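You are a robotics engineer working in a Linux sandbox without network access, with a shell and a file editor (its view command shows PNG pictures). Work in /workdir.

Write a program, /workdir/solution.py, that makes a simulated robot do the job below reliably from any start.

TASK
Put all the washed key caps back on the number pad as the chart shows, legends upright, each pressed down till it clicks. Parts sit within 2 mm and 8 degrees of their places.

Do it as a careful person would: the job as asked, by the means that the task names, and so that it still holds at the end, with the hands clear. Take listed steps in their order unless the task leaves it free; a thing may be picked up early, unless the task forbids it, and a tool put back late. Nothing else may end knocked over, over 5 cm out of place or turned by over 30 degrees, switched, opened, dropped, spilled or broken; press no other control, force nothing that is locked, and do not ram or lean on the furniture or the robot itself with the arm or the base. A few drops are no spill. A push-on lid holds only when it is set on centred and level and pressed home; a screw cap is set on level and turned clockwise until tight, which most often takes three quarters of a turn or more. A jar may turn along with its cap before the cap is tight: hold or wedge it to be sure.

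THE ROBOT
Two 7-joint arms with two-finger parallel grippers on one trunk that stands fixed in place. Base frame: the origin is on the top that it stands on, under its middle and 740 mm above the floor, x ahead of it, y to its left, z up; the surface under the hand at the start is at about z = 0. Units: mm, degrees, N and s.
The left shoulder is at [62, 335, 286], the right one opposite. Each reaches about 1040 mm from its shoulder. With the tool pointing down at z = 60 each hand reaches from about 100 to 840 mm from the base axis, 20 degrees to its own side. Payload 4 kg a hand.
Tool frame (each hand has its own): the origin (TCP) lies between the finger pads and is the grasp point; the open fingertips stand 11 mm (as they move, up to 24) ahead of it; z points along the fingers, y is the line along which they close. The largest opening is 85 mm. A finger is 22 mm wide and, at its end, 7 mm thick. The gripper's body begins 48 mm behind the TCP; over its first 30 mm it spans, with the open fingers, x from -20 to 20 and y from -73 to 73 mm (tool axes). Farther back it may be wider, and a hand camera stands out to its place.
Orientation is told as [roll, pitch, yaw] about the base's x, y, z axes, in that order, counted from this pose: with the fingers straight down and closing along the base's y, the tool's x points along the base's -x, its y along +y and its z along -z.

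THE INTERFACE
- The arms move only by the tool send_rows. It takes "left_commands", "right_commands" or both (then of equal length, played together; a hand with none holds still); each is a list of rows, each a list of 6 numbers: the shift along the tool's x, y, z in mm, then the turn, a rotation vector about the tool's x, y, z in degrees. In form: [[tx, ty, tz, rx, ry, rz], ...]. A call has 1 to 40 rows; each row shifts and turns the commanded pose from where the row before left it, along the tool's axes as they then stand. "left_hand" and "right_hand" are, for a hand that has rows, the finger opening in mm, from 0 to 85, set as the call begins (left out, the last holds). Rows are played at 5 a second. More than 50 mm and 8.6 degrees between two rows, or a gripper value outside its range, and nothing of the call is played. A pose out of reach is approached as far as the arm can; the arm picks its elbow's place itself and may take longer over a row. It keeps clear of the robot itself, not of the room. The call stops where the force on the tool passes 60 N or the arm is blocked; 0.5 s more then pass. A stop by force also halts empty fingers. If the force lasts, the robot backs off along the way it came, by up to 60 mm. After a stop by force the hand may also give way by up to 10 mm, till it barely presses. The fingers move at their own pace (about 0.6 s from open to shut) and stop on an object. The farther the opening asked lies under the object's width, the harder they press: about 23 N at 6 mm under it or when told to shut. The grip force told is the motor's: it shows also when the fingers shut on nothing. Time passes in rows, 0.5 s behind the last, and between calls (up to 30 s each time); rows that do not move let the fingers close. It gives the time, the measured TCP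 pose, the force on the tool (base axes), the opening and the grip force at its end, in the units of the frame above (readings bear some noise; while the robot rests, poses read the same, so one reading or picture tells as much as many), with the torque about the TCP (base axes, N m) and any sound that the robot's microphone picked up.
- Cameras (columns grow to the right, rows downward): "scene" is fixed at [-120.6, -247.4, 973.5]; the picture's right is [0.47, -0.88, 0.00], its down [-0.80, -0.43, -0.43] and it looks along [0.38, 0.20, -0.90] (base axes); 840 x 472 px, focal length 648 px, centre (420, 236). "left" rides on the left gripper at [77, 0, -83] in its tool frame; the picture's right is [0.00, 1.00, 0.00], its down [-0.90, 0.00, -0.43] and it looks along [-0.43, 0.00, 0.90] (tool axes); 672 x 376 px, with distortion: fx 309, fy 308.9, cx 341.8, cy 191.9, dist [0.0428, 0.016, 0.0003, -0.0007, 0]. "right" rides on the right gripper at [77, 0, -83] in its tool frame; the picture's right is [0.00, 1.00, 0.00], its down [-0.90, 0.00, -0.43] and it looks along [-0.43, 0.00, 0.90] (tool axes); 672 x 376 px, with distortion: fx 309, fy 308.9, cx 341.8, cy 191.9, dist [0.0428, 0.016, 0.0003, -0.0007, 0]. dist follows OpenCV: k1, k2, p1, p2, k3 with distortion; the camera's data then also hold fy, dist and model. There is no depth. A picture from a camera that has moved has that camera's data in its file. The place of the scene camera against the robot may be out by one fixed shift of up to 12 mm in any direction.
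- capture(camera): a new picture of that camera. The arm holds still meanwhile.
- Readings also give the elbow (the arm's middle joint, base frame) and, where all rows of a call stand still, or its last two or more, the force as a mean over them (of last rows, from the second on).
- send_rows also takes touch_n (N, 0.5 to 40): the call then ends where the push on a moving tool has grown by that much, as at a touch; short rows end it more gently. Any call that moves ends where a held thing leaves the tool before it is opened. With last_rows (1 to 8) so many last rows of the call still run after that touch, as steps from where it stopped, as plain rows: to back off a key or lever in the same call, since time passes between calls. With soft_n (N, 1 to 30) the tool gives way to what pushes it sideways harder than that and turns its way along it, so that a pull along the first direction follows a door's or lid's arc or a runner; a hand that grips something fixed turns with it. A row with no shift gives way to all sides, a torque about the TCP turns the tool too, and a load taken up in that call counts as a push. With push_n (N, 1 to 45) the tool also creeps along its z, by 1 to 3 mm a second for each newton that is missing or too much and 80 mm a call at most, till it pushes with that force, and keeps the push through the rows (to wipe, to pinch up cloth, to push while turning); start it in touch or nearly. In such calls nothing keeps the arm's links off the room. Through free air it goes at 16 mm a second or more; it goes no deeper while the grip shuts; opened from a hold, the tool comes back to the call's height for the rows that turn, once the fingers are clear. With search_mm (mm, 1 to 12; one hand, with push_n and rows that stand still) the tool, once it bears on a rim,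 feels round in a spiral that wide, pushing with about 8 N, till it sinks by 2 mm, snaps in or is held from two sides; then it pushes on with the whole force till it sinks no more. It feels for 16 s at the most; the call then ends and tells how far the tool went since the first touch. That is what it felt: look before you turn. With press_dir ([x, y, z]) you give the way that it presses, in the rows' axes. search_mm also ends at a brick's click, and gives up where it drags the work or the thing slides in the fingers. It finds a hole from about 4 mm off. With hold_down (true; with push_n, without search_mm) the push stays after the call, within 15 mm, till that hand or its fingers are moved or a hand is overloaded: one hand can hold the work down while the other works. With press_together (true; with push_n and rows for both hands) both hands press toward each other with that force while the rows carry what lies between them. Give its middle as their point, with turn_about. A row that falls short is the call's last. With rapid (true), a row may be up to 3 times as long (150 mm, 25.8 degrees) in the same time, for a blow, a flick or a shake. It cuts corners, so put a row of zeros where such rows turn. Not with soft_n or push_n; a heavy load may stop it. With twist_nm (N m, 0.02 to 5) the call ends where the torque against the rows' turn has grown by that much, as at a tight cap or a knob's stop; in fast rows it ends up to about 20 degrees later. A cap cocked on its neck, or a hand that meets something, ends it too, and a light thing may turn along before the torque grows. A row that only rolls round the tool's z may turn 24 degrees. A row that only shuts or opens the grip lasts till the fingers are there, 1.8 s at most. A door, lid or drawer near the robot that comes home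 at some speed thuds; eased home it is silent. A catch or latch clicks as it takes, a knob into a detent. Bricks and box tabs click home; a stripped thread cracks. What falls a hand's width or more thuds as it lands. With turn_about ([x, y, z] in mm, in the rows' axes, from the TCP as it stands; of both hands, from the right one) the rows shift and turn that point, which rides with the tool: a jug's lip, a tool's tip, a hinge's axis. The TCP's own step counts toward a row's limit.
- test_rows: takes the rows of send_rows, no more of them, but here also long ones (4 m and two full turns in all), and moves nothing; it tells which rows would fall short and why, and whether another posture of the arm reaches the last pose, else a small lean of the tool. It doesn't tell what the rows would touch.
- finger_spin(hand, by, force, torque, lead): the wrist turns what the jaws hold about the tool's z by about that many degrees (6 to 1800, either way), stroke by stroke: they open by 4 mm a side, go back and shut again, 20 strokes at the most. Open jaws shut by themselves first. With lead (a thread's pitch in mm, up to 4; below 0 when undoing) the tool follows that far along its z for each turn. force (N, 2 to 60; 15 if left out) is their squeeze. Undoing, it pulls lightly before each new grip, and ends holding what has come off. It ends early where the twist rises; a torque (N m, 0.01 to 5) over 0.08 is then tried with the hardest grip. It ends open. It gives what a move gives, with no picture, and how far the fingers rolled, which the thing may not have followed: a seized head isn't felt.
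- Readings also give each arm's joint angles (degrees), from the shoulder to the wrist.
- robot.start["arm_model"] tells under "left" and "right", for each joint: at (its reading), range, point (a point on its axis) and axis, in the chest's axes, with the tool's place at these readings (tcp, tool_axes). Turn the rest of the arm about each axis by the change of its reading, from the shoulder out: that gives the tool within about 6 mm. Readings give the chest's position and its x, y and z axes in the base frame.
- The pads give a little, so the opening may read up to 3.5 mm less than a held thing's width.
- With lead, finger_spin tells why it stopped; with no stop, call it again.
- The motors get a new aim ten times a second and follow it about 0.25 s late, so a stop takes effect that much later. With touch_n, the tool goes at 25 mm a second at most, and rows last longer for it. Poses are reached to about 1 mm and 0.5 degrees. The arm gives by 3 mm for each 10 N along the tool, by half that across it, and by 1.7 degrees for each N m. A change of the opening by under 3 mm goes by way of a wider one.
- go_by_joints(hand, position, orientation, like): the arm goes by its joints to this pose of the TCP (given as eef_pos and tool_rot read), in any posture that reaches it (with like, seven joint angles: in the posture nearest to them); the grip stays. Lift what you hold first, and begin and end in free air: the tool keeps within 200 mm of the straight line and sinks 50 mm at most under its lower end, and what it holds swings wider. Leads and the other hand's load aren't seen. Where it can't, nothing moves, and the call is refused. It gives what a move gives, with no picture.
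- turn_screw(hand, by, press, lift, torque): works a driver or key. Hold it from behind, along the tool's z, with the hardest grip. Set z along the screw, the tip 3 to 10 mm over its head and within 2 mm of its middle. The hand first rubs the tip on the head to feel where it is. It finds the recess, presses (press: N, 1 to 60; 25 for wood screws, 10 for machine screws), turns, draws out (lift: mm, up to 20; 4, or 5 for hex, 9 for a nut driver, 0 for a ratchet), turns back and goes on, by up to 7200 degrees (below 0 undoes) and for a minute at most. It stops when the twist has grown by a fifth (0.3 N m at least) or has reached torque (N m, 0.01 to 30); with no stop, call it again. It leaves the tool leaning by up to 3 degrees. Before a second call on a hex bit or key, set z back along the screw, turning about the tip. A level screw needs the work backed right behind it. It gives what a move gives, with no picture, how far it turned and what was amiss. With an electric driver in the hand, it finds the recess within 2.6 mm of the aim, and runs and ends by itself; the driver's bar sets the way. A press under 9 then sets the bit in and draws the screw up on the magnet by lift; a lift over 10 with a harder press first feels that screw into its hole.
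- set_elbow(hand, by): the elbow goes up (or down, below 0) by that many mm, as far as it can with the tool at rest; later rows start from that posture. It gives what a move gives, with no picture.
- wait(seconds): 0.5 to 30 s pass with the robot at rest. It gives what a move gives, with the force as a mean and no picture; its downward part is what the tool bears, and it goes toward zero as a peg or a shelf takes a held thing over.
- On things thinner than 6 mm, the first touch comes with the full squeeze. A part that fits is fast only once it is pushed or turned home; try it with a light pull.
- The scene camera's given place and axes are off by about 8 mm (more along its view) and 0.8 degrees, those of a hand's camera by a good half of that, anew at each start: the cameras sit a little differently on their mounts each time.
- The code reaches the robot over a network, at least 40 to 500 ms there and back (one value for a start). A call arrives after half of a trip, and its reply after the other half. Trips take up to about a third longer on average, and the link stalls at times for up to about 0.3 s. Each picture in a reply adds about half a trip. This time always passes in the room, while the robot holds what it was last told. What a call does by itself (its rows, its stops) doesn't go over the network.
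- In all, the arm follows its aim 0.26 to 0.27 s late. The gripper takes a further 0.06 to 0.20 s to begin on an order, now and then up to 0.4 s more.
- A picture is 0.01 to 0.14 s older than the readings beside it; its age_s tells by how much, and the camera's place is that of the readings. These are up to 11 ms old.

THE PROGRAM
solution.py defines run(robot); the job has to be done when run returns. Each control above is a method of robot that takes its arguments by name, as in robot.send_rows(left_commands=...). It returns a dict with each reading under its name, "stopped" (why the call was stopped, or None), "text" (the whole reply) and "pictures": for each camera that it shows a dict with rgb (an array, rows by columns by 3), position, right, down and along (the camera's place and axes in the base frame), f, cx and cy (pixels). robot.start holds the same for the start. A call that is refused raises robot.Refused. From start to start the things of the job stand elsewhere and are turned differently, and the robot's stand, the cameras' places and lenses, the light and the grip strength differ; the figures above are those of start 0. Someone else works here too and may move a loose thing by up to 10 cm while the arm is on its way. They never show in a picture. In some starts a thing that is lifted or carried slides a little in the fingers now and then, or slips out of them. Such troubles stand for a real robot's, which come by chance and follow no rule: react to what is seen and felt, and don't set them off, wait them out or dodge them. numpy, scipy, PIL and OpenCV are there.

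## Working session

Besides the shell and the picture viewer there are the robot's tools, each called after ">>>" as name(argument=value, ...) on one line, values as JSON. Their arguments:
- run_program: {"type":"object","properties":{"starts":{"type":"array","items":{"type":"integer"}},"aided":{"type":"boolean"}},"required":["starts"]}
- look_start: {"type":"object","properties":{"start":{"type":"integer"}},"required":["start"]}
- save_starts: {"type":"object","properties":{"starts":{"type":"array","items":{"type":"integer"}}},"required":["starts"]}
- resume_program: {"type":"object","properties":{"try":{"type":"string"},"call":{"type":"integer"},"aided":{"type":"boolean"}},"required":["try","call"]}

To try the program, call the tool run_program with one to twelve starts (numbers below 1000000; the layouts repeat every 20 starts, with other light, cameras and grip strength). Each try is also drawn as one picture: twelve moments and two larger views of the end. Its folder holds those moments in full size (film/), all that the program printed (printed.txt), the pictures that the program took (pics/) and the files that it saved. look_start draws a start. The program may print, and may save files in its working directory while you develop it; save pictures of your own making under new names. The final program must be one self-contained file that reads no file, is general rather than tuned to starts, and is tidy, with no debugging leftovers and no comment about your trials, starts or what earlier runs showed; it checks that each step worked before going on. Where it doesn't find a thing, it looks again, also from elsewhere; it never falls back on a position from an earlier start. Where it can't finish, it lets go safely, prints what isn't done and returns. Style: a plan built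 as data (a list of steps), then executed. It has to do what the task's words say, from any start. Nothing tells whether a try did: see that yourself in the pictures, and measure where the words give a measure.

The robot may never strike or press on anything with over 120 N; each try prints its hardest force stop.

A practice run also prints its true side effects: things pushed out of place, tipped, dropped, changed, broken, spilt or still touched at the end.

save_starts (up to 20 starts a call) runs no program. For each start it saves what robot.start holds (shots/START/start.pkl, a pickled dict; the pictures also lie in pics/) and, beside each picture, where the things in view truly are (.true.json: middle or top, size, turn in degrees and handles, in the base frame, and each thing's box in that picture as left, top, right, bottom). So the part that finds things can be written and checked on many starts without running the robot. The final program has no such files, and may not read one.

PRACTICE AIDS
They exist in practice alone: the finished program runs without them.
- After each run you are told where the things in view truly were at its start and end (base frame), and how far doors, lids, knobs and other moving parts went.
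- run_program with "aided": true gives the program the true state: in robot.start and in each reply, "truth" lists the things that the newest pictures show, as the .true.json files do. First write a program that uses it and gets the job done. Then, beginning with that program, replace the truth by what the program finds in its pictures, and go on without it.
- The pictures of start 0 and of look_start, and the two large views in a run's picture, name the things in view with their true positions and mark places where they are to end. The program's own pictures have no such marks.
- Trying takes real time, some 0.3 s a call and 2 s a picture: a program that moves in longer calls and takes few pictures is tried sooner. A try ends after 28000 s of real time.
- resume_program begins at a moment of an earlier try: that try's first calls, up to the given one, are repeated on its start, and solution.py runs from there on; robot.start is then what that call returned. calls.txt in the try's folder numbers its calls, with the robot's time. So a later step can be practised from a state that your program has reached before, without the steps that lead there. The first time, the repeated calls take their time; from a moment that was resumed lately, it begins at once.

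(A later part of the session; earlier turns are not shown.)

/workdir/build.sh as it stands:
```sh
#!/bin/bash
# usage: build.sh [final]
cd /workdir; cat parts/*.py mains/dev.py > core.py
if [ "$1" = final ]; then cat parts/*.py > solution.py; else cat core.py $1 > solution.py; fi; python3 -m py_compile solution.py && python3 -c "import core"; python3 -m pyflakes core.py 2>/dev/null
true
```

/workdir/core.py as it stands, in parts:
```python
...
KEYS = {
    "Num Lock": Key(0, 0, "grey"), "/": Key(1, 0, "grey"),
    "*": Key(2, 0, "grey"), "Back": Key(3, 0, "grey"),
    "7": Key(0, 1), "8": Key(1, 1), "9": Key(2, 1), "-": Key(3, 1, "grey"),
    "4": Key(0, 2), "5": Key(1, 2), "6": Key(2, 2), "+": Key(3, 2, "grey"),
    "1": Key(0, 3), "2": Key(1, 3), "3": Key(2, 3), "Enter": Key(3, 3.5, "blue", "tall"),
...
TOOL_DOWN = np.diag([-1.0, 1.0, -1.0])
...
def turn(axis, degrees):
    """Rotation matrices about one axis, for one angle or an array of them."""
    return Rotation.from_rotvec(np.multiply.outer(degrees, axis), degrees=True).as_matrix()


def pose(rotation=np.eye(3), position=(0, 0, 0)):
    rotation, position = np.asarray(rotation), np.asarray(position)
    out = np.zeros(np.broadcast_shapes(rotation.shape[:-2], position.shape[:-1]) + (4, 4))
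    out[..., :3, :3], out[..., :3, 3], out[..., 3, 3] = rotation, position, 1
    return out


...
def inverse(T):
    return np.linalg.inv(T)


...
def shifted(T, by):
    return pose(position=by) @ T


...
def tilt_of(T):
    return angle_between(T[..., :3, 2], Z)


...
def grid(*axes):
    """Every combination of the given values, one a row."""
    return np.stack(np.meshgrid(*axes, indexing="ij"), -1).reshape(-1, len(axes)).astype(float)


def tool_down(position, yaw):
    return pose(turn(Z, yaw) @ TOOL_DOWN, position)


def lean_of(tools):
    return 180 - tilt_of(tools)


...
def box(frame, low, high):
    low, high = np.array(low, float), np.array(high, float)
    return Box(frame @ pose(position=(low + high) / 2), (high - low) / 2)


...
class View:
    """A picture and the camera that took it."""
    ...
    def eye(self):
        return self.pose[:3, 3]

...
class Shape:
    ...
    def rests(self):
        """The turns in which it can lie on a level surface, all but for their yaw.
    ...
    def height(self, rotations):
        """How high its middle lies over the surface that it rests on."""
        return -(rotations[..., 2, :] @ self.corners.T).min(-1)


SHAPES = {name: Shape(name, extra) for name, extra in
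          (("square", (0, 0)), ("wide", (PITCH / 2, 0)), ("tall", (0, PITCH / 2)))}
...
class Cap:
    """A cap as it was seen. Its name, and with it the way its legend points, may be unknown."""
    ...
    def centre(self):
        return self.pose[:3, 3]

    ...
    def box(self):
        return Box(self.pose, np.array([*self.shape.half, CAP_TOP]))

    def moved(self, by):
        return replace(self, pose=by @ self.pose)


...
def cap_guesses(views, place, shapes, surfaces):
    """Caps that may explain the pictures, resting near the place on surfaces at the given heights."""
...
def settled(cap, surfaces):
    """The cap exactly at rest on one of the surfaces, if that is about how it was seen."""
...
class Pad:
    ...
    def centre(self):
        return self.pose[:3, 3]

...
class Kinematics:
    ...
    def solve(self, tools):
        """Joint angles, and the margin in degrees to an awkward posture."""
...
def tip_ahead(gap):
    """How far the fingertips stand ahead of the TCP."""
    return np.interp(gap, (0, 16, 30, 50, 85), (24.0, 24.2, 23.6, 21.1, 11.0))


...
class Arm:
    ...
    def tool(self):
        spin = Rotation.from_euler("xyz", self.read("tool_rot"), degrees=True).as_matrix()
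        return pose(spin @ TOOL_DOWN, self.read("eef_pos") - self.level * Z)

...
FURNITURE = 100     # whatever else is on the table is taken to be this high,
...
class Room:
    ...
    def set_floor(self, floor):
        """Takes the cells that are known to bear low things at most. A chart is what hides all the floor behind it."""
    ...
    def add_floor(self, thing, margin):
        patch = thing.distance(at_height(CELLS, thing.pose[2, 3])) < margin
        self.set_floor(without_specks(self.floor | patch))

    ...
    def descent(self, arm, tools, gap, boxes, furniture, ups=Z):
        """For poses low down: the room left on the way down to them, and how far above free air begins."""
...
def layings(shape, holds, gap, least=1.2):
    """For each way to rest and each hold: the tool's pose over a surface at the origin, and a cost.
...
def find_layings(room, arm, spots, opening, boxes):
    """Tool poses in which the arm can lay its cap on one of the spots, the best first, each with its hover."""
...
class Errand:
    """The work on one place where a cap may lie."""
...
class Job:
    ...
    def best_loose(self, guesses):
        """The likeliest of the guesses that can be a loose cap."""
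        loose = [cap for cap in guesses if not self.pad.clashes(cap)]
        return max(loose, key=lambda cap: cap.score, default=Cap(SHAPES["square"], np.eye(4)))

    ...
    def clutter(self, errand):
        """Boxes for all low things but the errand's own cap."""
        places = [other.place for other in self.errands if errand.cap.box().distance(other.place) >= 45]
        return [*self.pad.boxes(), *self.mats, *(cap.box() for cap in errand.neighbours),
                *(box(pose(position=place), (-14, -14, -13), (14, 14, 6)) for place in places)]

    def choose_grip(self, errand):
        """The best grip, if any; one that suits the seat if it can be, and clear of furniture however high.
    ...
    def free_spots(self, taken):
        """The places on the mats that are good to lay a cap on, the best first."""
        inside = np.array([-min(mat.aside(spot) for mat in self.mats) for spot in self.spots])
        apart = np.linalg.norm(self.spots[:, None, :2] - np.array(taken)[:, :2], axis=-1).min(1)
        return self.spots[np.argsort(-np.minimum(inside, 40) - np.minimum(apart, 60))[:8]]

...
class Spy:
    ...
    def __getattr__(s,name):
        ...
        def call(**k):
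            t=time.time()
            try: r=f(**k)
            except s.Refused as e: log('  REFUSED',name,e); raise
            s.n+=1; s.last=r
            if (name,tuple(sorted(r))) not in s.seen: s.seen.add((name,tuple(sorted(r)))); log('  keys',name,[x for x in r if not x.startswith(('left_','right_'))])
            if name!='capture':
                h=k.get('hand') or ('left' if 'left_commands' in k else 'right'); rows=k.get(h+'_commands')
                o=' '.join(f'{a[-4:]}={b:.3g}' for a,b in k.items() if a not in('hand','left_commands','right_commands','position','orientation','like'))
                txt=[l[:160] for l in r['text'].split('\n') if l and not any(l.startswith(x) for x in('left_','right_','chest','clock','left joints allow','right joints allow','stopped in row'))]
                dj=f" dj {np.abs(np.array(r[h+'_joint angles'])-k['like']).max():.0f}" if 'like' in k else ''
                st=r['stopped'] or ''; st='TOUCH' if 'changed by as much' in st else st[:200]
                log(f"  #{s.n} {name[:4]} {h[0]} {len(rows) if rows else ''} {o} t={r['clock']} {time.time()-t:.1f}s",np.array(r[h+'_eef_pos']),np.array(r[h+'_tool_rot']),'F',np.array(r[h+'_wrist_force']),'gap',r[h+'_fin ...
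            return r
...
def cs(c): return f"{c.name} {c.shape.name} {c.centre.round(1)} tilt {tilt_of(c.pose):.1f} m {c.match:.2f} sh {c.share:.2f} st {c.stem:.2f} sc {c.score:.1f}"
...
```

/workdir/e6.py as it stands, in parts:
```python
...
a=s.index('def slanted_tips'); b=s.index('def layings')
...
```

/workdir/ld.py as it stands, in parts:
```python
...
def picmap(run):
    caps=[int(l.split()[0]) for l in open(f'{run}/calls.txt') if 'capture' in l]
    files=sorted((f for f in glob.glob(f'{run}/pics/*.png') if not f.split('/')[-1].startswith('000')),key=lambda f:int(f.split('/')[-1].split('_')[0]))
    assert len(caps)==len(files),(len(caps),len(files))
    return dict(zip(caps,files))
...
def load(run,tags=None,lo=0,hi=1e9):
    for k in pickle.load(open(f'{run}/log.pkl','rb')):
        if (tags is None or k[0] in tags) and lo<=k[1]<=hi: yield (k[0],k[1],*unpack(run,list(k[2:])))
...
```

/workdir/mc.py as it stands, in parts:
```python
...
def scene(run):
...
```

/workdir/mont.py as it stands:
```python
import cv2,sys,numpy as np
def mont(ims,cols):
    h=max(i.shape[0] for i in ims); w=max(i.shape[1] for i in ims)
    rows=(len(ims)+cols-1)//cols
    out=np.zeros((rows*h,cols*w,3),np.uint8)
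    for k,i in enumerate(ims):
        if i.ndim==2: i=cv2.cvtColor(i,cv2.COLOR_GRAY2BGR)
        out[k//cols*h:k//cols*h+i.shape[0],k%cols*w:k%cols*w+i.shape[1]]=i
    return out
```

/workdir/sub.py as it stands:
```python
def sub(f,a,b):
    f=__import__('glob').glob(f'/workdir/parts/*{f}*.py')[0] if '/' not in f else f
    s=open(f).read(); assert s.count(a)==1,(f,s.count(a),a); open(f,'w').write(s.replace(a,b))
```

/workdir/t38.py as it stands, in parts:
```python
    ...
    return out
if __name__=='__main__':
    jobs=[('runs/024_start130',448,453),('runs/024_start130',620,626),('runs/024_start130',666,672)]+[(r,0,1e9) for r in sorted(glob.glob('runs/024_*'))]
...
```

```bash
cd /workdir && cat > t39.py <<'E'
import json,glob,numpy as np,sys
from ld import *
def rawview(run,n):
    f=picmap(run)[n]; j=json.load(open(f[:-3]+'json')); j['rgb']=cv2.imread(f)[...,::-1]
    if 'f' not in j: j['f']=j['fx']
    v=View(j); v.n=n; return v
if __name__=='__main__':
    run=sys.argv[1]; ims=[]
    for n in map(int,sys.argv[2:]):
        v=rawview(run,n); im=np.uint8(v.rgb[40:340,190:490,::-1]).copy(); cv2.putText(im,str(n),(4,20),0,0.7,(0,0,255),2); ims.append(im)
    cv2.imwrite('v/a.png',mont(ims,6))
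E
python3 t39.py runs/025_start208 578 581 584 594 596 598 601 611 613 616 619 629 631 633 636 646 648 650 653 663 665 667 670 680
```

```text
(no output)
```

View /workdir/v/a.png

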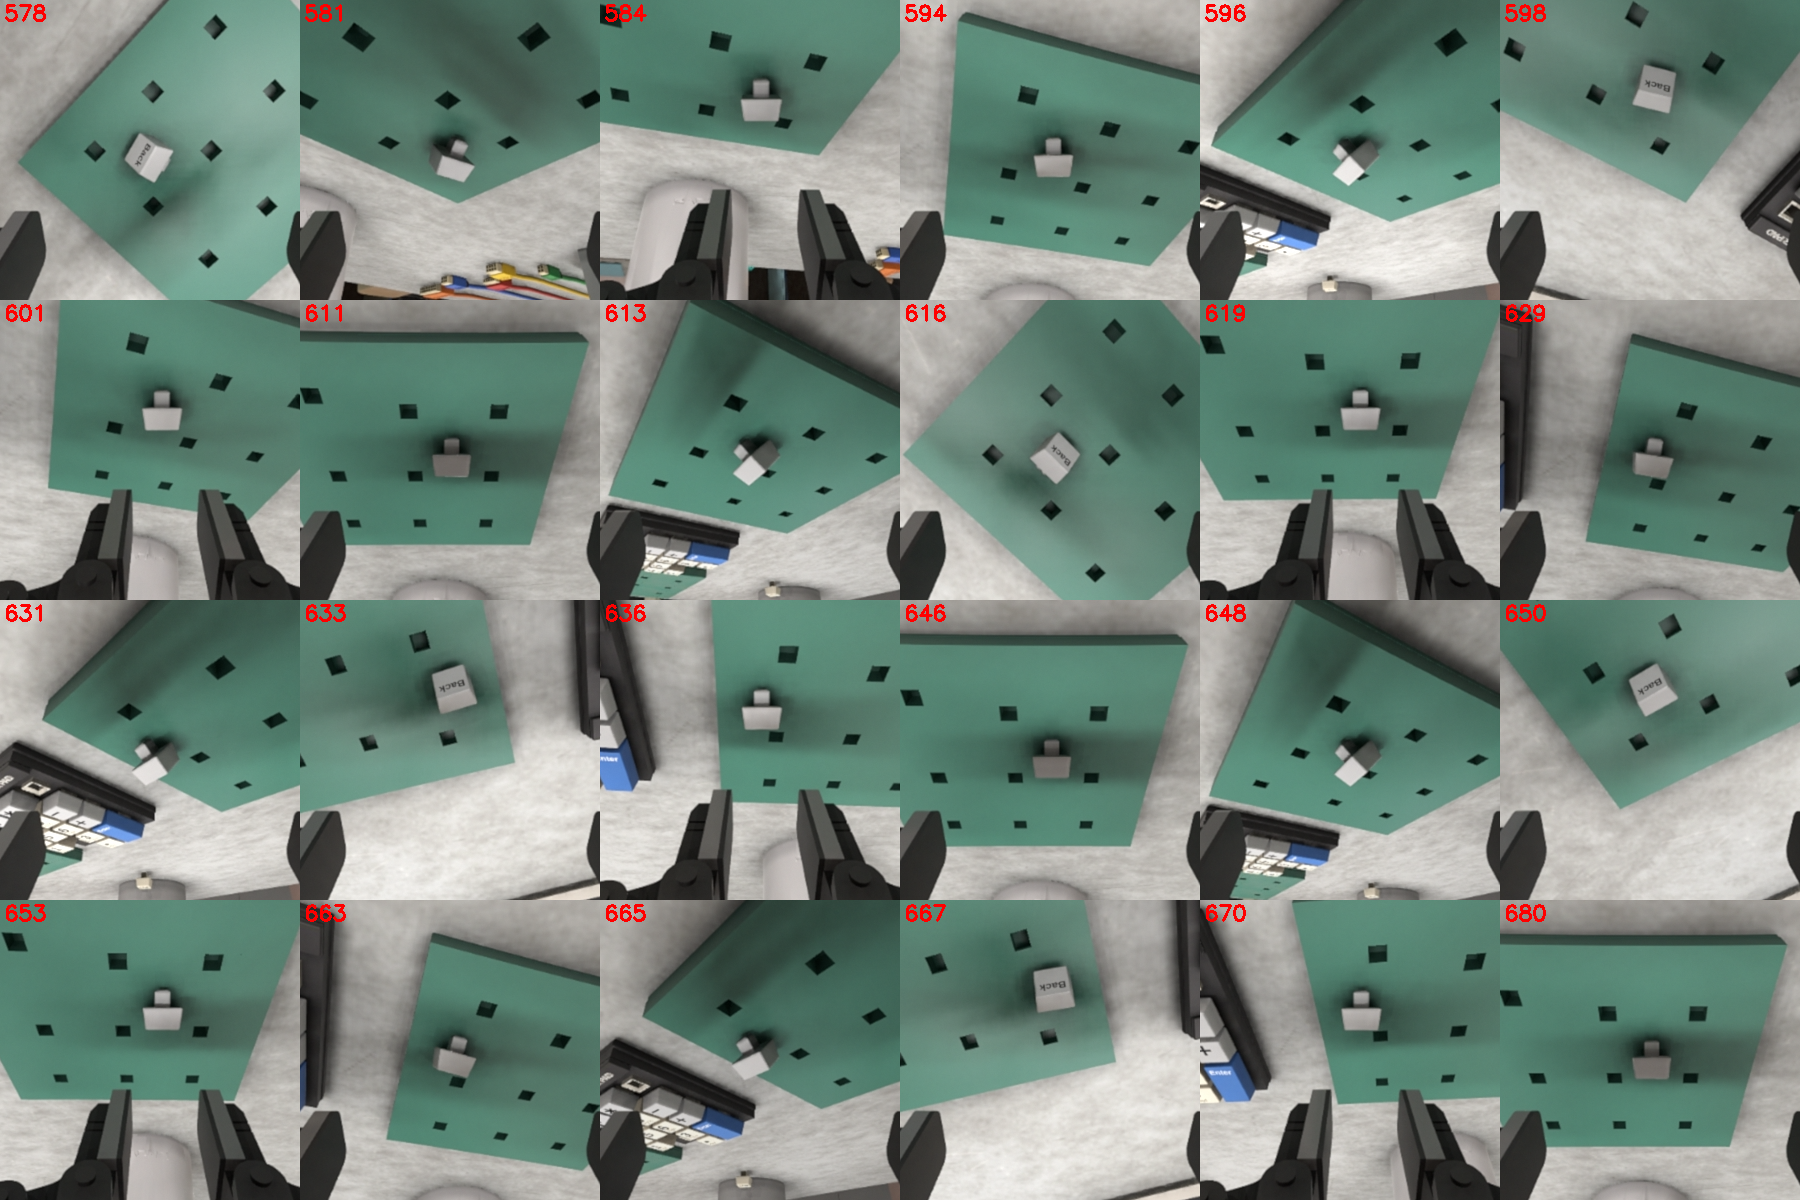

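```bash
cd /workdir && cat > t40.py <<'E'
from ld import *
from mc import scene
from t39 import rawview
run='runs/025_start208'
job=scene('runs/023_start108'); job.room.set_floor(job.floor0)
job.pad.seated=[n for n in KEYS if n not in('Back','0','2')]
print(job.pad.centre,[(m.pose[:3,3],m.half) for m in job.mats]); print(job.spots)
for ns in ((594,596,598),(611,613,616)):
    views=[rawview(run,n) for n in ns]
    v=views[0]; a=v.pose[:3,2]; place=v.eye-a*(v.eye[2]-22)/a[2]
    best=None
    for dx,dy in grid((-20,0,20),(-20,0,20)):
        c=job.best_loose(cap_guesses(views[:1],place+[dx,dy,0],[SHAPES['square']],[13]))
        if best is None or c.score>best.score: best=c
    cap=settled(best,[13]); cap.name='Back'; print(cs(cap),'top faces',cap.pose[:3,2])
    e=Errand(cap.centre,cap=cap); job.errands=[e]
    g=job.choose_grip(e); tool=cap.pose@g.hold
    print('grip',g.arm.side,'lean',lean_of(tool),'tool z',tool[:3,2],'tool x',tool[:3,0],'cost',g.cost)
    arm=g.arm; arm.load=cap.moved(inverse(tool)); arm.aim=shifted(tool,50*Z)
    tools,costs=layings(arm.load.shape,inverse(arm.load.pose)[None],g.opening,least=-1)
    for t,c in zip(tools[:,0],costs[:,0]):
        if np.isfinite(c): print('  laying tilt',tilt_of(t@arm.load.pose).round(),'lean',lean_of(t).round(),'x_z',t[2,0].round(2),'cost',c.round(1))
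    spots=job.free_spots([cap.centre]); print(spots)
    for t,h in itertools.islice(find_layings(job.room,arm,spots,g.opening,job.clutter(e)),4): print('   ->',t[:3,3],'tilt',tilt_of(t@arm.load.pose).round(),'lean',lean_of(t).round())
    arm.load=None
E
python3 t40.py
```

```text
[ 250.3 -159.    15.4] [(array([ 246. , -320. ,    6.5]), array([71. , 77. ,  6.5])), (array([246. ,   0. ,   6.5]), array([75. , 71. ,  6.5]))]
[[ 220. -376.   13.]
 [ 220. -298.   13.]
 [ 220. -264.   13.]
 [ 220.  -56.   13.]
 [ 220.  -22.   13.]
 [ 220.   56.   13.]
 [ 222. -340.   13.]
 [ 222. -264.   13.]
 [ 224.   24.   13.]
 [ 260.   24.   13.]
 [ 262. -374.   13.]
 [ 262. -340.   13.]
 [ 262.  -56.   13.]
 [ 262.  -22.   13.]
 [ 262.  -20.   13.]
 [ 264. -374.   13.]
 [ 264.   56.   13.]
 [ 266. -294.   13.]
 [ 266. -268.   13.]
 [ 268. -268.   13.]
 [ 296. -340.   13.]
 [ 296.  -22.   13.]
 [ 296.  -20.   13.]
 [ 296.   20.   13.]
 [ 296.   22.   13.]
 [ 298. -300.   13.]]
Back square [ 273.4 -300.5   24.9] tilt 51.8 m 0.00 sh 0.95 st 0.54 sc 18.7 top faces [-0.8 -0.2  0.6]
grip right lean 23.226984805780035 tool z [-0.4 -0.1 -0.9] tool x [ 0.9  0.3 -0.4] cost 5.893198433053797
  laying tilt 53.0 lean 22.0 x_z -0.38 cost 4.6
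[[ 222. -340.   13.]
 [ 220.  -22.   13.]
 [ 260.   24.   13.]
 [ 224.   24.   13.]
 [ 262.  -22.   13.]
 [ 262.  -20.   13.]
 [ 220. -298.   13.]
 [ 264. -374.   13.]]
   -> [218.1 -22.5  42.1] tilt 53.0 lean 22.0
   -> [218.3 -23.   42.1] tilt 53.0 lean 22.0
   -> [218.  -22.   42.1] tilt 53.0 lean 22.0
   -> [ 262.  -374.    42.1] tilt 53.0 lean 22.0
Back square [ 267.3 -345.6   23.2] tilt 50.9 m 0.00 sh 0.85 st 0.48 sc 15.9 top faces [-0.8 -0.   0.6]
grip right lean 24.099510289543815 tool z [-0.4 -0.  -0.9] tool x [ 0.9  0.  -0.4] cost 5.9190069161962295
  laying tilt 53.0 lean 22.0 x_z -0.38 cost 4.6
[[ 220. -298.   13.]
 [ 220.  -22.   13.]
 [ 260.   24.   13.]
 [ 224.   24.   13.]
 [ 262.  -22.   13.]
 [ 262.  -20.   13.]
 [ 266. -294.   13.]
 [ 222. -340.   13.]]
   -> [ 264.  -294.    42.1] tilt 53.0 lean 22.0
   -> [ 264.1 -294.5   42.1] tilt 53.0 lean 22.0
   -> [ 264.3 -295.    42.1] tilt 53.0 lean 22.0
   -> [ 264.1 -293.5   42.1] tilt 53.0 lean 22.0
```

```bash
cd /workdir && sed -n 30,80p mc.py; echo ------; cat mc2.py; nproc; ls -d runs/02[2-4]_* | sed 's/.*start//' | awk '{printf "%s(%d) ", $1, $1%20}'
```

```text
            if d>-0.3: break
        else: continue
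        under=np.array([*p[:2],h-0.5])
        if h and not any(b.distance(under)<0.1 for b in solids): continue
        if not cell_values(job.floor0,q).all() or min(t.distance(q).min() for t in job.room.stand)<0: continue
        job.room.set_floor(job.floor0)
        near=min([job.room.distance(q).min()]+[b.distance(q[q[:,2]>h+1]).min() for b in solids if b.pose[2,3]+b.half[2]>h+1])
        if near>25: continue
        return Cap(shape,T),h,near
if __name__=='__main__':
    rng=np.random.default_rng(int(sys.argv[1]))
    runs=sorted(glob.glob('runs/017_start*')); jobs=[scene(r) for r in runs]
    out=[]
    for i in range(int(sys.argv[2])):
        j=i%len(jobs); job=jobs[j]; cap,h,near=sample(job,rng); job.room.add_floor(cap.box(),18)
        e=Errand(cap.centre,cap=cap); boxes=job.clutter(e); t=time.time(); res=None
        for f,kind in itertools.product((100,55,25),itertools.product((slanting_holds,stem_holds),(True,False))):
            G=list(find_grips(job.room,job.pad,cap,*kind,boxes,f))
            if G: g=min(G,key=lambda g:g.cost); res=(f,kind[0].__name__,kind[1],g.width); break
        print(runs[j][-2:],cap.shape.name,cap.centre,'h',h,'tilt',round(tilt_of(cap.pose)),'near',round(near,1),'seated',len(job.pad.seated),res,round(time.time()-t,1),flush=True)
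        out.append((runs[j],cap.shape.name,cap.pose,list(job.pad.seated),res))
    pickle.dump(out,open(f'v/mc{sys.argv[1]}.pkl','wb'))
------
from mc import *
jobs={}
for f in sys.argv[1:]:
  for run,shape,T,seated,res in pickle.load(open(f,'rb')):
    if res is not None and res[:2]==(100,'slanting_holds'): continue
    if run not in jobs: jobs[run]=scene(run)
    job=jobs[run]; job.pad.seated=seated; cap=Cap(SHAPES[shape],T); job.room.set_floor(job.floor0); job.room.add_floor(cap.box(),18)
    e=Errand(cap.centre,cap=cap); boxes=job.clutter(e); t=time.time(); new=None
    for f,kind in itertools.product((100,55,25),itertools.product((slanting_holds,stem_holds,rough_holds),(True,False))):
        G=list(find_grips(job.room,job.pad,cap,*kind,boxes,f))
        if G: g=min(G,key=lambda g:g.cost); new=(f,kind[0].__name__,kind[1],round(g.width,1),round(lean_of(T@g.hold)),g.arm.side); break
    print(run[-2:],shape,cap.centre,round(tilt_of(T)),res and res[:3],'->',new,round(time.time()-t,1),flush=True)
2
68(8) 77(17) 78(18) 79(19) 83(3) 91(11) 93(13) 96(16) 100(0) 102(2) 104(4) 105(5) 106(6) 107(7) 108(8) 109(9) 112(12) 115(15) 117(17) 118(18) 120(0) 121(1) 123(3) 125(5) 130(10) 131(11) 133(13) 134(14) 136(16) 137(17) 138(18) 139(19) 
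```

```bash
cd /workdir && cat > mc3.py <<'E'
from mc import *
from multiprocessing import Pool
RUNS=['runs/'+r for r in '022_start68 022_start77 022_start78 022_start79 022_start83 022_start91 022_start93 022_start96 023_start100 023_start102 023_start104 023_start105 023_start106 023_start107 023_start109 023_start112 023_start115 024_start121 024_start130 024_start134'.split()]
def put(arm,tool):
    arm.aim=tool; arm.reading[arm.side+'_joint angles']=arm.kinematics.solve(tool[None])[0][0]
def sequence(job,cap):
    name=cap.name; out=[]
    for step in range(7):
        job.room.add_floor(cap.box(),18)
        cap.name=name if tilt_of(cap.pose)<120 else None
        e=Errand(cap.centre,cap=cap); job.errands=[e]
        g=job.choose_grip(e)
        if g is None: return out+['NOGRIP'],False
        arm=g.arm; tool=cap.pose@g.hold
        for a in job.arms: put(a,tool_down([320,a.outward*600,330],a.outward*90))
        job.active=arm; put(arm,shifted(tool,g.hover*g.up))
        out.append(f'{arm.side[0]}:{tilt_of(cap.pose):.0f}@{cap.centre[0]:.0f},{cap.centre[1]:.0f}')
        if g.straight: return out,True
        arm.load=cap.moved(inverse(tool))
        L=next(find_layings(job.room,arm,job.free_spots([cap.centre]),g.opening,job.clutter(e)),None)
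        load,arm.load=arm.load,None
        if L is None: return out+['NOLAY'],False
        put(arm,shifted(L[0],L[1]*Z)); cap=load.moved(L[0])
    return out+['LOOP'],False
def one(a):
    run,seed,count=a; rng=np.random.default_rng(seed); job=scene(run); res=[]
    for i in range(count):
        job.room.set_floor(job.floor0)
        name=rng.choice(['5','5','5','0']); shape=SHAPES[KEYS[name].shape]
        job.pad.seated=[n for n in KEYS if n!=name and rng.random()<0.5]
        while True:
            R=turn(Z,rng.uniform(0,360))@shape.rests[rng.choice([1,2,3,4,5,6,7,8,9])]
            if shape.height(R)<12: break
        p=job.spots[rng.integers(len(job.spots))]
        o,ok=sequence(job,Cap(shape,pose(R,p+shape.height(R)*Z),name)); res.append((run,name,o,ok))
    return res
if __name__=='__main__':
    runs=RUNS if len(sys.argv)<4 else ['runs/'+r for r in sys.argv[3:]]
    for r in runs: scene(r)
    t=time.time(); R=sum(Pool(2).map(one,[(r,int(sys.argv[1])*100+i,int(sys.argv[2])) for i,r in enumerate(runs)],1),[])
    import collections
    print(sorted(collections.Counter((len(o),ok) for _,_,o,ok in R).items()),round(time.time()-t))
    for r in R:
        if not r[3] or len(r[2])>3+(':180' in r[2][0]): print(*r)
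E
OMP_NUM_THREADS=1 timeout 570 python3 mc3.py 1 20 022_start68 022_start79
```

```text
[((1, True), 10), ((2, True), 16), ((3, True), 10), ((4, True), 2), ((8, False), 2)] 106
runs/022_start68 5 ['r:97@262,-374', 'r:97@220,-298', 'r:97@262,-340', 'r:97@266,-294', 'r:97@262,-340', 'r:97@266,-294', 'r:97@262,-340', 'LOOP'] False
runs/022_start79 5 ['r:53@270,-374', 'r:53@270,-300', 'r:53@314,-340', 'r:0@314,-22'] True
runs/022_start79 5 ['r:97@272,-266', 'r:97@270,-340', 'r:97@314,-340', 'r:97@318,-294', 'r:97@314,-340', 'r:97@318,-294', 'r:97@314,-340', 'LOOP'] False
```

```bash
cd /workdir && python3 - <<'E'
from sub import sub
sub('75_grip','''def find_layings(room, arm, spots, opening, boxes):''','''def access(room, arm, placed, opening):
    """For poses of a resting cap: the room left when the hand leans in from the side that its top faces."""
    heading = np.degrees(np.arctan2(placed[:, 1, 2], placed[:, 0, 2]))
    lean = np.minimum(90 - np.abs(tilt_of(placed) - 90), 40)
    tips = pose(turn(Z, heading) @ turn(Y, lean) @ TOOL_DOWN, placed[:, :3, 3])
    tools = [tips @ pose(turn(Z, spin), -tip_ahead(opening) * Z) for spin in (0, 180)]
    return np.max([room.descent(arm, tool, opening, [], FURNITURE)[0] for tool in tools], 0)


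def find_layings(room, arm, spots, opening, boxes):''')
sub('75_grip','''        for i in np.argsort(way / 100 + np.maximum(15 - left, 0) / 3 + np.repeat(np.arange(len(spots)), 24) / 4)[:60]:
            if left[i] > 1:
                yield spread[i], hovers[i]''','''        cost = way / 100 + np.maximum(15 - left, 0) / 3 + np.repeat(np.arange(len(spots)), 24) / 4
        cost += np.clip(12 - access(room, arm, spread @ arm.load.pose, opening), 0, 12)
        for i in np.argsort(cost):
            if left[i] > 1:
                yield spread[i], hovers[i]''')
E
./build.sh; OMP_NUM_THREADS=1 timeout 570 python3 mc3.py 1 20 022_start68 022_start79
```

```text
[((1, True), 10), ((2, True), 16), ((3, True), 14)] 84
```

```bash
cd /workdir && OMP_NUM_THREADS=1 python3 mc3.py 2 25 > v/mc3_2.txt 2>&1; cat v/mc3_2.txt
```

```text
Still running in the background as job /tmp/bash_jobs.1000/c009ca72006b (pid 8863).
```

```bash
cd /workdir && cat v/mc3_2.txt
```

```text
[((1, True), 108), ((2, True), 231), ((3, True), 153), ((4, True), 4), ((5, True), 1), ((6, True), 1), ((8, False), 2)] 1188
runs/022_start68 0 ['r:180@296,-340', 'r:180@220,-20', 'r:180@262,24', 'r:180@220,-20', 'r:180@262,24', 'r:180@220,-20', 'r:180@262,24', 'LOOP'] False
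runs/022_start68 0 ['r:180@220,-54', 'r:180@224,24', 'r:180@264,-20', 'r:180@224,24', 'r:97@264,-20', 'r:53@224,24'] True
runs/022_start68 0 ['r:180@296,22', 'r:180@220,-20', 'r:180@262,24', 'r:180@220,-20', 'r:180@262,24', 'r:180@220,-20', 'r:180@262,24', 'LOOP'] False
runs/022_start68 5 ['r:180@264,-54', 'r:180@220,-20', 'r:180@262,24', 'r:97@264,-20', 'r:53@224,24'] True
```

```bash
cd /workdir && cat > t41.py <<'E'
from mc3 import *
job=scene('runs/022_start68'); rng=np.random.default_rng(5)
for name in ('0','5'):
  for yaw in (0,30,60,90,135):
    job.room.set_floor(job.floor0); job.pad.seated=[n for n in KEYS if n!=name]
    shape=SHAPES[KEYS[name].shape]; R=turn(Z,yaw)@shape.rests[1]
    cap=Cap(shape,pose(R,[220,-20,22]),None); job.room.add_floor(cap.box(),18)
    e=Errand(cap.centre,cap=cap); job.errands=[e]
    g=job.choose_grip(e); tool=cap.pose@g.hold; arm=g.arm
    print(name,yaw,'grip',arm.side,'width',g.width,'lean',lean_of(tool).round(),'z',tool[:3,2],'x_z',tool[2,0].round(2),'cost',round(g.cost,1))
    arm.load=cap.moved(inverse(tool)); put(arm,shifted(tool,50*Z))
    tools,costs=layings(shape,inverse(arm.load.pose)[None],g.opening,least=-1); spots=job.free_spots([cap.centre])
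    for t,c in zip(tools[:,0],costs[:,0]):
        if np.isfinite(c):
            out=[]
            for S in (spots,job.spots):
                spread=(pose(turn(Z,np.arange(0,360,15)),S[:,None])@t).reshape(-1,4,4)
                left,_=job.room.descent(arm,spread,g.opening,job.clutter(e),FURNITURE); out.append(f'{(left>1).sum()}/{len(left)}')
            print('    laying tilt',tilt_of(t@arm.load.pose).round(),'lean',lean_of(t).round(),'x_z',t[2,0].round(2),'cost',c.round(1),out)
    arm.load=None; put(arm,tool_down([320,arm.outward*600,330],arm.outward*90))
E
python3 t41.py
```

```text
0 0 grip left width 37.05 lean 22.0 z [-0.   0.4 -0.9] x_z -0.38 cost 16.7
    laying tilt 180.0 lean 22.0 x_z -0.38 cost 34.7 ['92/192', '253/504']
    laying tilt 97.0 lean 61.0 x_z 0.87 cost 10.8 ['11/192', '26/504']
0 30 grip right width 37.05 lean 22.0 z [-0.2  0.3 -0.9] x_z -0.38 cost 17.4
    laying tilt 180.0 lean 22.0 x_z -0.38 cost 34.7 ['86/192', '230/504']
    laying tilt 97.0 lean 61.0 x_z 0.87 cost 10.8 ['0/192', '1/504']
0 60 grip right width 37.05 lean 22.0 z [ 0.3 -0.2 -0.9] x_z -0.38 cost 16.7
    laying tilt 180.0 lean 23.0 x_z -0.38 cost 34.7 ['86/192', '230/504']
    laying tilt 97.0 lean 61.0 x_z 0.87 cost 10.8 ['0/192', '1/504']
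0 90 grip right width 37.05 lean 22.0 z [-0.4 -0.  -0.9] x_z -0.38 cost 16.7
    laying tilt 180.0 lean 22.0 x_z -0.38 cost 34.7 ['86/192', '230/504']
    laying tilt 97.0 lean 61.0 x_z 0.87 cost 10.8 ['0/192', '1/504']
0 135 grip right width 37.05 lean 22.0 z [-0.3 -0.3 -0.9] x_z -0.38 cost 16.7
    laying tilt 180.0 lean 22.0 x_z -0.38 cost 34.7 ['86/192', '230/504']
    laying tilt 97.0 lean 61.0 x_z 0.87 cost 10.8 ['0/192', '1/504']
5 0 grip right width 18.0 lean 38.0 z [-0.6 -0.  -0.8] x_z -0.61 cost 15.1
    laying tilt 180.0 lean 38.0 x_z -0.61 cost 35.5 ['80/192', '209/504']
    laying tilt 97.0 lean 46.0 x_z 0.72 cost 9.9 ['14/192', '52/504']
5 30 grip right width 18.0 lean 22.0 z [-0.3 -0.2 -0.9] x_z -0.38 cost 15.1
    laying tilt 180.0 lean 22.0 x_z -0.38 cost 35.6 ['87/192', '232/504']
    laying tilt 97.0 lean 61.0 x_z 0.87 cost 10.1 ['0/192', '1/504']
5 60 grip right width 18.0 lean 22.0 z [ 0.3 -0.2 -0.9] x_z -0.38 cost 15.1
    laying tilt 180.0 lean 23.0 x_z -0.38 cost 35.6 ['87/192', '232/504']
    laying tilt 97.0 lean 61.0 x_z 0.87 cost 10.1 ['0/192', '1/504']
5 90 grip right width 18.0 lean 38.0 z [-0.6 -0.  -0.8] x_z -0.61 cost 15.1
    laying tilt 180.0 lean 38.0 x_z -0.61 cost 35.5 ['80/192', '209/504']
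    laying tilt 97.0 lean 46.0 x_z 0.72 cost 9.9 ['14/192', '52/504']
5 135 grip right width 18.0 lean 45.0 z [-0.5  0.5 -0.7] x_z -0.71 cost 14.6
    laying tilt 97.0 lean 38.0 x_z 0.62 cost 8.9 ['21/192', '73/504']
```

```bash
cd /workdir; ls; ls parts vers; wc -l parts/*; cat build.sh; cat t41.py; cat mc3.py
```

```text
__pycache__
build.sh
cal0.py
calx.pkl
core.py
devlib.py
e1.py
e10.py
e2.py
e3.py
e4.py
e5.py
e6.py
e7.py
e8.py
e9.py
embed.py
ev.sh
fits.pkl
ld.py
mains
mc.py
mc2.py
mc3.py
mktemplates.py
mont.py
parts
parts_old
pics
runs
shots
solution.py
st.py
start0
sub.py
t1.py
t10.py
t11.py
t12.py
t13.py
t14.py
t15.py
t16.py
t17.py
t18.py
t19.py
t2.py
t20.py
t21.py
t22.py
t23.py
t24.py
t25.py
t26.py
t27.py
t28.py
t29.py
t3.py
t3.txt
t30.py
t31.py
t32.py
t33.py
t34.py
t35.py
t36.py
t37.py
t38.py
t39.py
t4.py
t40.py
t41.py
t5.py
t6.py
t7.py
t8.py
t9.py
templates.pkl
v
vers
parts:
00_head.py
05_keys.py
10_geom.py
20_view.py
40_cap.py
50_table.py
55_pad.py
60_arm.py
70_room.py
75_grip.py
80_job.py
95_data.py

vers:
solution_v7.py
v1
v2
v3
v4
v5
v6
v7
    20 parts/00_head.py
    21 parts/05_keys.py
   124 parts/10_geom.py
   166 parts/20_view.py
   370 parts/40_cap.py
   109 parts/50_table.py
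   204 parts/55_pad.py
   242 parts/60_arm.py
   183 parts/70_room.py
   162 parts/75_grip.py
   535 parts/80_job.py
    44 parts/95_data.py
  2180 total
#!/bin/bash
# usage: build.sh [final]
cd /workdir; cat parts/*.py mains/dev.py > core.py
if [ "$1" = final ]; then cat parts/*.py > solution.py; else cat core.py $1 > solution.py; fi; python3 -m py_compile solution.py && python3 -c "import core"; python3 -m pyflakes core.py 2>/dev/null
true
from mc3 import *
job=scene('runs/022_start68'); rng=np.random.default_rng(5)
for name in ('0','5'):
  for yaw in (0,30,60,90,135):
    job.room.set_floor(job.floor0); job.pad.seated=[n for n in KEYS if n!=name]
    shape=SHAPES[KEYS[name].shape]; R=turn(Z,yaw)@shape.rests[1]
    cap=Cap(shape,pose(R,[220,-20,22]),None); job.room.add_floor(cap.box(),18)
    e=Errand(cap.centre,cap=cap); job.errands=[e]
    g=job.choose_grip(e); tool=cap.pose@g.hold; arm=g.arm
    print(name,yaw,'grip',arm.side,'width',g.width,'lean',lean_of(tool).round(),'z',tool[:3,2],'x_z',tool[2,0].round(2),'cost',round(g.cost,1))
    arm.load=cap.moved(inverse(tool)); put(arm,shifted(tool,50*Z))
    tools,costs=layings(shape,inverse(arm.load.pose)[None],g.opening,least=-1); spots=job.free_spots([cap.centre])
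    for t,c in zip(tools[:,0],costs[:,0]):
        if np.isfinite(c):
            out=[]
            for S in (spots,job.spots):
                spread=(pose(turn(Z,np.arange(0,360,15)),S[:,None])@t).reshape(-1,4,4)
                left,_=job.room.descent(arm,spread,g.opening,job.clutter(e),FURNITURE); out.append(f'{(left>1).sum()}/{len(left)}')
            print('    laying tilt',tilt_of(t@arm.load.pose).round(),'lean',lean_of(t).round(),'x_z',t[2,0].round(2),'cost',c.round(1),out)
    arm.load=None; put(arm,tool_down([320,arm.outward*600,330],arm.outward*90))
from mc import *
from multiprocessing import Pool
RUNS=['runs/'+r for r in '022_start68 022_start77 022_start78 022_start79 022_start83 022_start91 022_start93 022_start96 023_start100 023_start102 023_start104 023_start105 023_start106 023_start107 023_start109 023_start112 023_start115 024_start121 024_start130 024_start134'.split()]
def put(arm,tool):
    arm.aim=tool; arm.reading[arm.side+'_joint angles']=arm.kinematics.solve(tool[None])[0][0]
def sequence(job,cap):
    name=cap.name; out=[]
    for step in range(7):
        job.room.add_floor(cap.box(),18)
        cap.name=name if tilt_of(cap.pose)<120 else None
        e=Errand(cap.centre,cap=cap); job.errands=[e]
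        g=job.choose_grip(e)
        if g is None: return out+['NOGRIP'],False
        arm=g.arm; tool=cap.pose@g.hold
        for a in job.arms: put(a,tool_down([320,a.outward*600,330],a.outward*90))
        job.active=arm; put(arm,shifted(tool,g.hover*g.up))
        out.append(f'{arm.side[0]}:{tilt_of(cap.pose):.0f}@{cap.centre[0]:.0f},{cap.centre[1]:.0f}')
        if g.straight: return out,True
        arm.load=cap.moved(inverse(tool))
        L=next(find_layings(job.room,arm,job.free_spots([cap.centre]),g.opening,job.clutter(e)),None)
        load,arm.load=arm.load,None
        if L is None: return out+['NOLAY'],False
        put(arm,shifted(L[0],L[1]*Z)); cap=load.moved(L[0])
    return out+['LOOP'],False
def one(a):
    run,seed,count=a; rng=np.random.default_rng(seed); job=scene(run); res=[]
    for i in range(count):
        job.room.set_floor(job.floor0)
        name=rng.choice(['5','5','5','0']); shape=SHAPES[KEYS[name].shape]
        job.pad.seated=[n for n in KEYS if n!=name and rng.random()<0.5]
        while True:
            R=turn(Z,rng.uniform(0,360))@shape.rests[rng.choice([1,2,3,4,5,6,7,8,9])]
            if shape.height(R)<12: break
        p=job.spots[rng.integers(len(job.spots))]
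        o,ok=sequence(job,Cap(shape,pose(R,p+shape.height(R)*Z),name)); res.append((run,name,o,ok))
    return res
if __name__=='__main__':
    runs=RUNS if len(sys.argv)<4 else ['runs/'+r for r in sys.argv[3:]]
    for r in runs: scene(r)
    t=time.time(); R=sum(Pool(2).map(one,[(r,int(sys.argv[1])*100+i,int(sys.argv[2])) for i,r in enumerate(runs)],1),[])
    import collections
    print(sorted(collections.Counter((len(o),ok) for _,_,o,ok in R).items()),round(time.time()-t))
    for r in R:
        if not r[3] or len(r[2])>3+(':180' in r[2][0]): print(*r)
```

```bash
cd /workdir; cat parts/75_grip.py
```

```text
# ---------------------------------------------------------------- the grips

MOST_LEAN = 62
LEAST_AREA = 25     # what a finger pad must cover of a cap, in square mm
SEAT_HOVER = 23     # how high over its seat a stem waits while the camera looks
LEAST_DEPTH = 1.5   # a stem that is this far in drops into its seat when it is let go


@dataclass
class Grip:
    arm: Arm
    hold: np.ndarray    # the tool's pose in the cap's frame
    width: float
    opening: float
    up: np.ndarray      # the direction from which the hand comes
    hover: float        # how far away in that direction free air begins
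    straight: bool      # whether the cap can go to its seat this way
    cost: float


def slanted_tips(height):
    """Fingertip poses that point at a cap's y axis from all round, near that height."""
    lean, x, z = grid(np.arange(-180, 180, 7.5), range(-8, 9, 2), range(-6, 7, 2)).T
    return pose(TOOL_DOWN @ turn(Y, lean), np.outer(x, X) + np.outer(z + height, Z))


def covered(tips, half, low, high):
    """For fingertip poses: the area that a finger pad covers of a rectangle in the plane of x and z."""
    points = apply(inverse(tips), grid(np.arange(0.5 - half, half), (0,), np.arange(low + 0.5, high)))
    return np.sum((np.abs(points[..., 0]) < 11) & (points[..., 2] < 0), 1)


def straight_holds(cap):
    """Holds on the top of a cap's sides, which let it go into its seat: widths, fingertip poses and costs."""
    slide, depth = grid((0, -3, 3, -6, 6), (4.5, 3.5)).T
    tips = pose(TOOL_DOWN, np.outer(slide, X) + np.outer(CAP_TOP - depth, Z))
    for quarter in range(4):
        yield 2 * cap.shape.half[1 - quarter % 2], pose(turn(Z, 90 * quarter)) @ tips, np.abs(slide) / 2.5 - 2 * depth


def slanting_holds(cap):
    """Holds on a cap's sides from any direction."""
    tips = slanted_tips(2)
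    area = covered(tips, SKIRT_HALF, SKIRT, CAP_TOP)
    firm = area >= LEAST_AREA
    for quarter in range(4):
        yield 2 * cap.shape.half[1 - quarter % 2], pose(turn(Z, 90 * quarter)) @ tips[firm], 150 / area[firm]


def stem_holds(cap):
    """Holds on the stem, for a cap that lies between other things."""
    tips = slanted_tips(-8)
    for quarter in range(4):
        clear = covered(tips, cap.shape.half[quarter % 2] + 1, SKIRT - 1, CAP_TOP) == 0
        area = clear * covered(tips, STEM_HALF, -CAP_TOP, SKIRT)
        firm = area >= LEAST_AREA
        yield 2 * STEM_HALF, pose(turn(Z, 90 * quarter)) @ tips[firm], 150 / area[firm]


def rough_holds(cap):
    """Holds across a cap's edges, for a cap that the hand can get at from one side only."""
    lean, slide, depth = grid(range(-60, 61, 10), (0, -3, 3, -6, 6), (6, 3, 1)).T
    tips = pose(TOOL_DOWN @ turn(Y, lean)) @ pose(position=np.outer(slide, X) + np.outer(depth, Z))
    for yaw in range(0, 360, 15):
        level = pose(cap.pose[:3, :3].T @ turn(Z, yaw))
        across = cap.shape.corners @ level[:3, 1]
        middle = pose(position=(across.max() + across.min()) / 2 * Y)
        yield np.ptp(across), level @ middle @ tips, np.abs(slide) / 3 + 6 / depth + np.ptp(across) / 3


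def pinching_holds(cap):
    """Holds on the highest part of a cap that has sunk into a gap."""
    slides = np.array([0, -3, 3, -6, 6])
    for yaw, depth in itertools.product(range(0, 360, 15), (8, 6, 4.5, 3)):
        level = pose(cap.pose[:3, :3].T @ turn(Z, yaw))
        points = cap.shape.points @ level[:3, :3]
        bottom = points[:, 2].max() - depth
        part = points[points[:, 2] > bottom]
        middle = (part.max(0) + part.min(0)) * [0.5, 0.5, 0] + bottom * Z
        width = np.ptp(part[:, 1]) + 2 * ROUNDING
        tips = level @ pose(TOOL_DOWN, middle + np.outer(slides, X))
        if width > 6:
            yield width, tips, np.abs(slides) / 3 + 20 / depth + width / 3


def layings(shape, holds, gap, least=1.2):
    """For each way to rest and each hold: the tool's pose over a surface at the origin, and a cost.

    The fingers stay at least so far above the surface.
    """
    rests = shape.rests[shape.height(shape.rests) < 12]
    rests = pose(rests, np.outer(shape.height(rests), Z))[:, None]
    tools = rests @ holds
    lowest = apply(tools, grid((-11, 11), (-gap / 2 - 7, gap / 2 + 7), (tip_ahead(gap),)))[..., 2].min(-1)
    tilt, lean = tilt_of(rests), lean_of(tools)
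    cost = 0.08 * tilt + 20 * (tilt > 150) + (lean / 40) ** 2 + np.maximum(3 - lowest, 0) / 2
    camera_low = tools[..., 2, 0] < -np.sin(np.radians(42))
    return tools, np.where((lowest > least) & (lean < MOST_LEAN + 2 - least) & ~camera_low, cost, np.inf)


def over_seat(pad, held, height=0.0):
    """The tool's pose that holds the cap's stem so high over its seat. A slight slant is left to the seat."""
    tool = pad.cap(held.name, CAP_TOP).pose @ inverse(held.pose)
    stem = apply(pad.pose, SEATS[held.name][None])[0]
    return shifted(turned_towards(tool, tool[:3, 2], -Z, stem, 2.5), height * Z)


def find_grips(room, pad, cap, kind, upright, boxes, furniture):
    """The grips of one kind on a cap that an arm can take, coming from above or else along its fingers."""
    straight = kind is straight_holds
    for (width, tips, costs), spare in itertools.product(kind(cap), (7, 4)):
        holds = tips @ pose(position=-tip_ahead(width - 2) * Z)
        lean = lean_of(cap.pose @ holds)
        costs = costs + (lean / 40) ** 2 + (spare < 7) + 2 * (width > 20)
        if not straight:
            costs = costs + layings(cap.shape, holds, width + spare)[1].min(0)
        able = (lean < MOST_LEAN) & np.isfinite(costs)
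        if not able.any():
            continue
        holds, costs = holds[able], costs[able]
        fingers = np.min([room.finger_room(cap.pose @ holds, width + more, boxes, furniture) for more in (spare, 0)], 0)
        holds, costs = holds[fingers > 0.8], (costs + np.maximum(3 - fingers, 0))[fingers > 0.8]
        tools = cap.pose @ holds
        ups = np.tile(Z, (len(tools), 1)) if upright else -tools[:, :3, 2]
        for arm in room.arms if len(holds) else []:
            left, hovers = room.descent(arm, tools, width + spare, boxes, furniture, ups)
            extra = 0       # for the part of the pad that the fingers will hide, and for the turn on the way there
            if straight:
                seats = np.array([over_seat(pad, replace(cap, pose=inverse(hold)), SEAT_HOVER) for hold in holds])
                left = np.minimum(left, room.ease(arm, seats, width))
                hidden = np.sum((seats[:, :2, 3] - pad.centre[:2]) * seats[:, :2, 0], 1)
                spin = np.abs(arm.kinematics.solve(seats)[0] - arm.kinematics.solve(tools)[0]).max(1)
                extra = np.maximum(hidden - 10, 0) / 10 + spin / 200
            for hold, up, cost, space, hover in zip(holds, ups, costs + extra, left, hovers):
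                if space > 1.5 and arm.calibrated:
                    yield Grip(arm, hold, width, width + spare, up, hover, straight, cost + max(12 - space, 0) / 4)


def access(room, arm, placed, opening):
    """For poses of a resting cap: the room left when the hand leans in from the side that its top faces."""
    heading = np.degrees(np.arctan2(placed[:, 1, 2], placed[:, 0, 2]))
    lean = np.minimum(90 - np.abs(tilt_of(placed) - 90), 40)
    tips = pose(turn(Z, heading) @ turn(Y, lean) @ TOOL_DOWN, placed[:, :3, 3])
    tools = [tips @ pose(turn(Z, spin), -tip_ahead(opening) * Z) for spin in (0, 180)]
    return np.max([room.descent(arm, tool, opening, [], FURNITURE)[0] for tool in tools], 0)


def find_layings(room, arm, spots, opening, boxes):
    """Tool poses in which the arm can lay its cap on one of the spots, the best first, each with its hover."""
    tools, costs = layings(arm.load.shape, inverse(arm.load.pose)[None], opening, least=-1)
    for tool in tools[np.argsort(costs[:, 0])[:np.isfinite(costs).sum()], 0]:
        spread = (pose(turn(Z, np.arange(0, 360, 15)), spots[:, None]) @ tool).reshape(-1, 4, 4)
        left, hovers = room.descent(arm, spread, opening, boxes, FURNITURE)
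        left = np.minimum(left, 10 * room.finger_room(shifted(spread, 2 * Z), opening, boxes, FURNITURE))
        way = np.linalg.norm(spread[:, :3, 3] - arm.aim[:3, 3], axis=1) + turn_between(arm.aim, spread)
        cost = way / 100 + np.maximum(15 - left, 0) / 3 + np.repeat(np.arange(len(spots)), 24) / 4
        cost += np.clip(12 - access(room, arm, spread @ arm.load.pose, opening), 0, 12)
        for i in np.argsort(cost):
            if left[i] > 1:
                yield spread[i], hovers[i]
```

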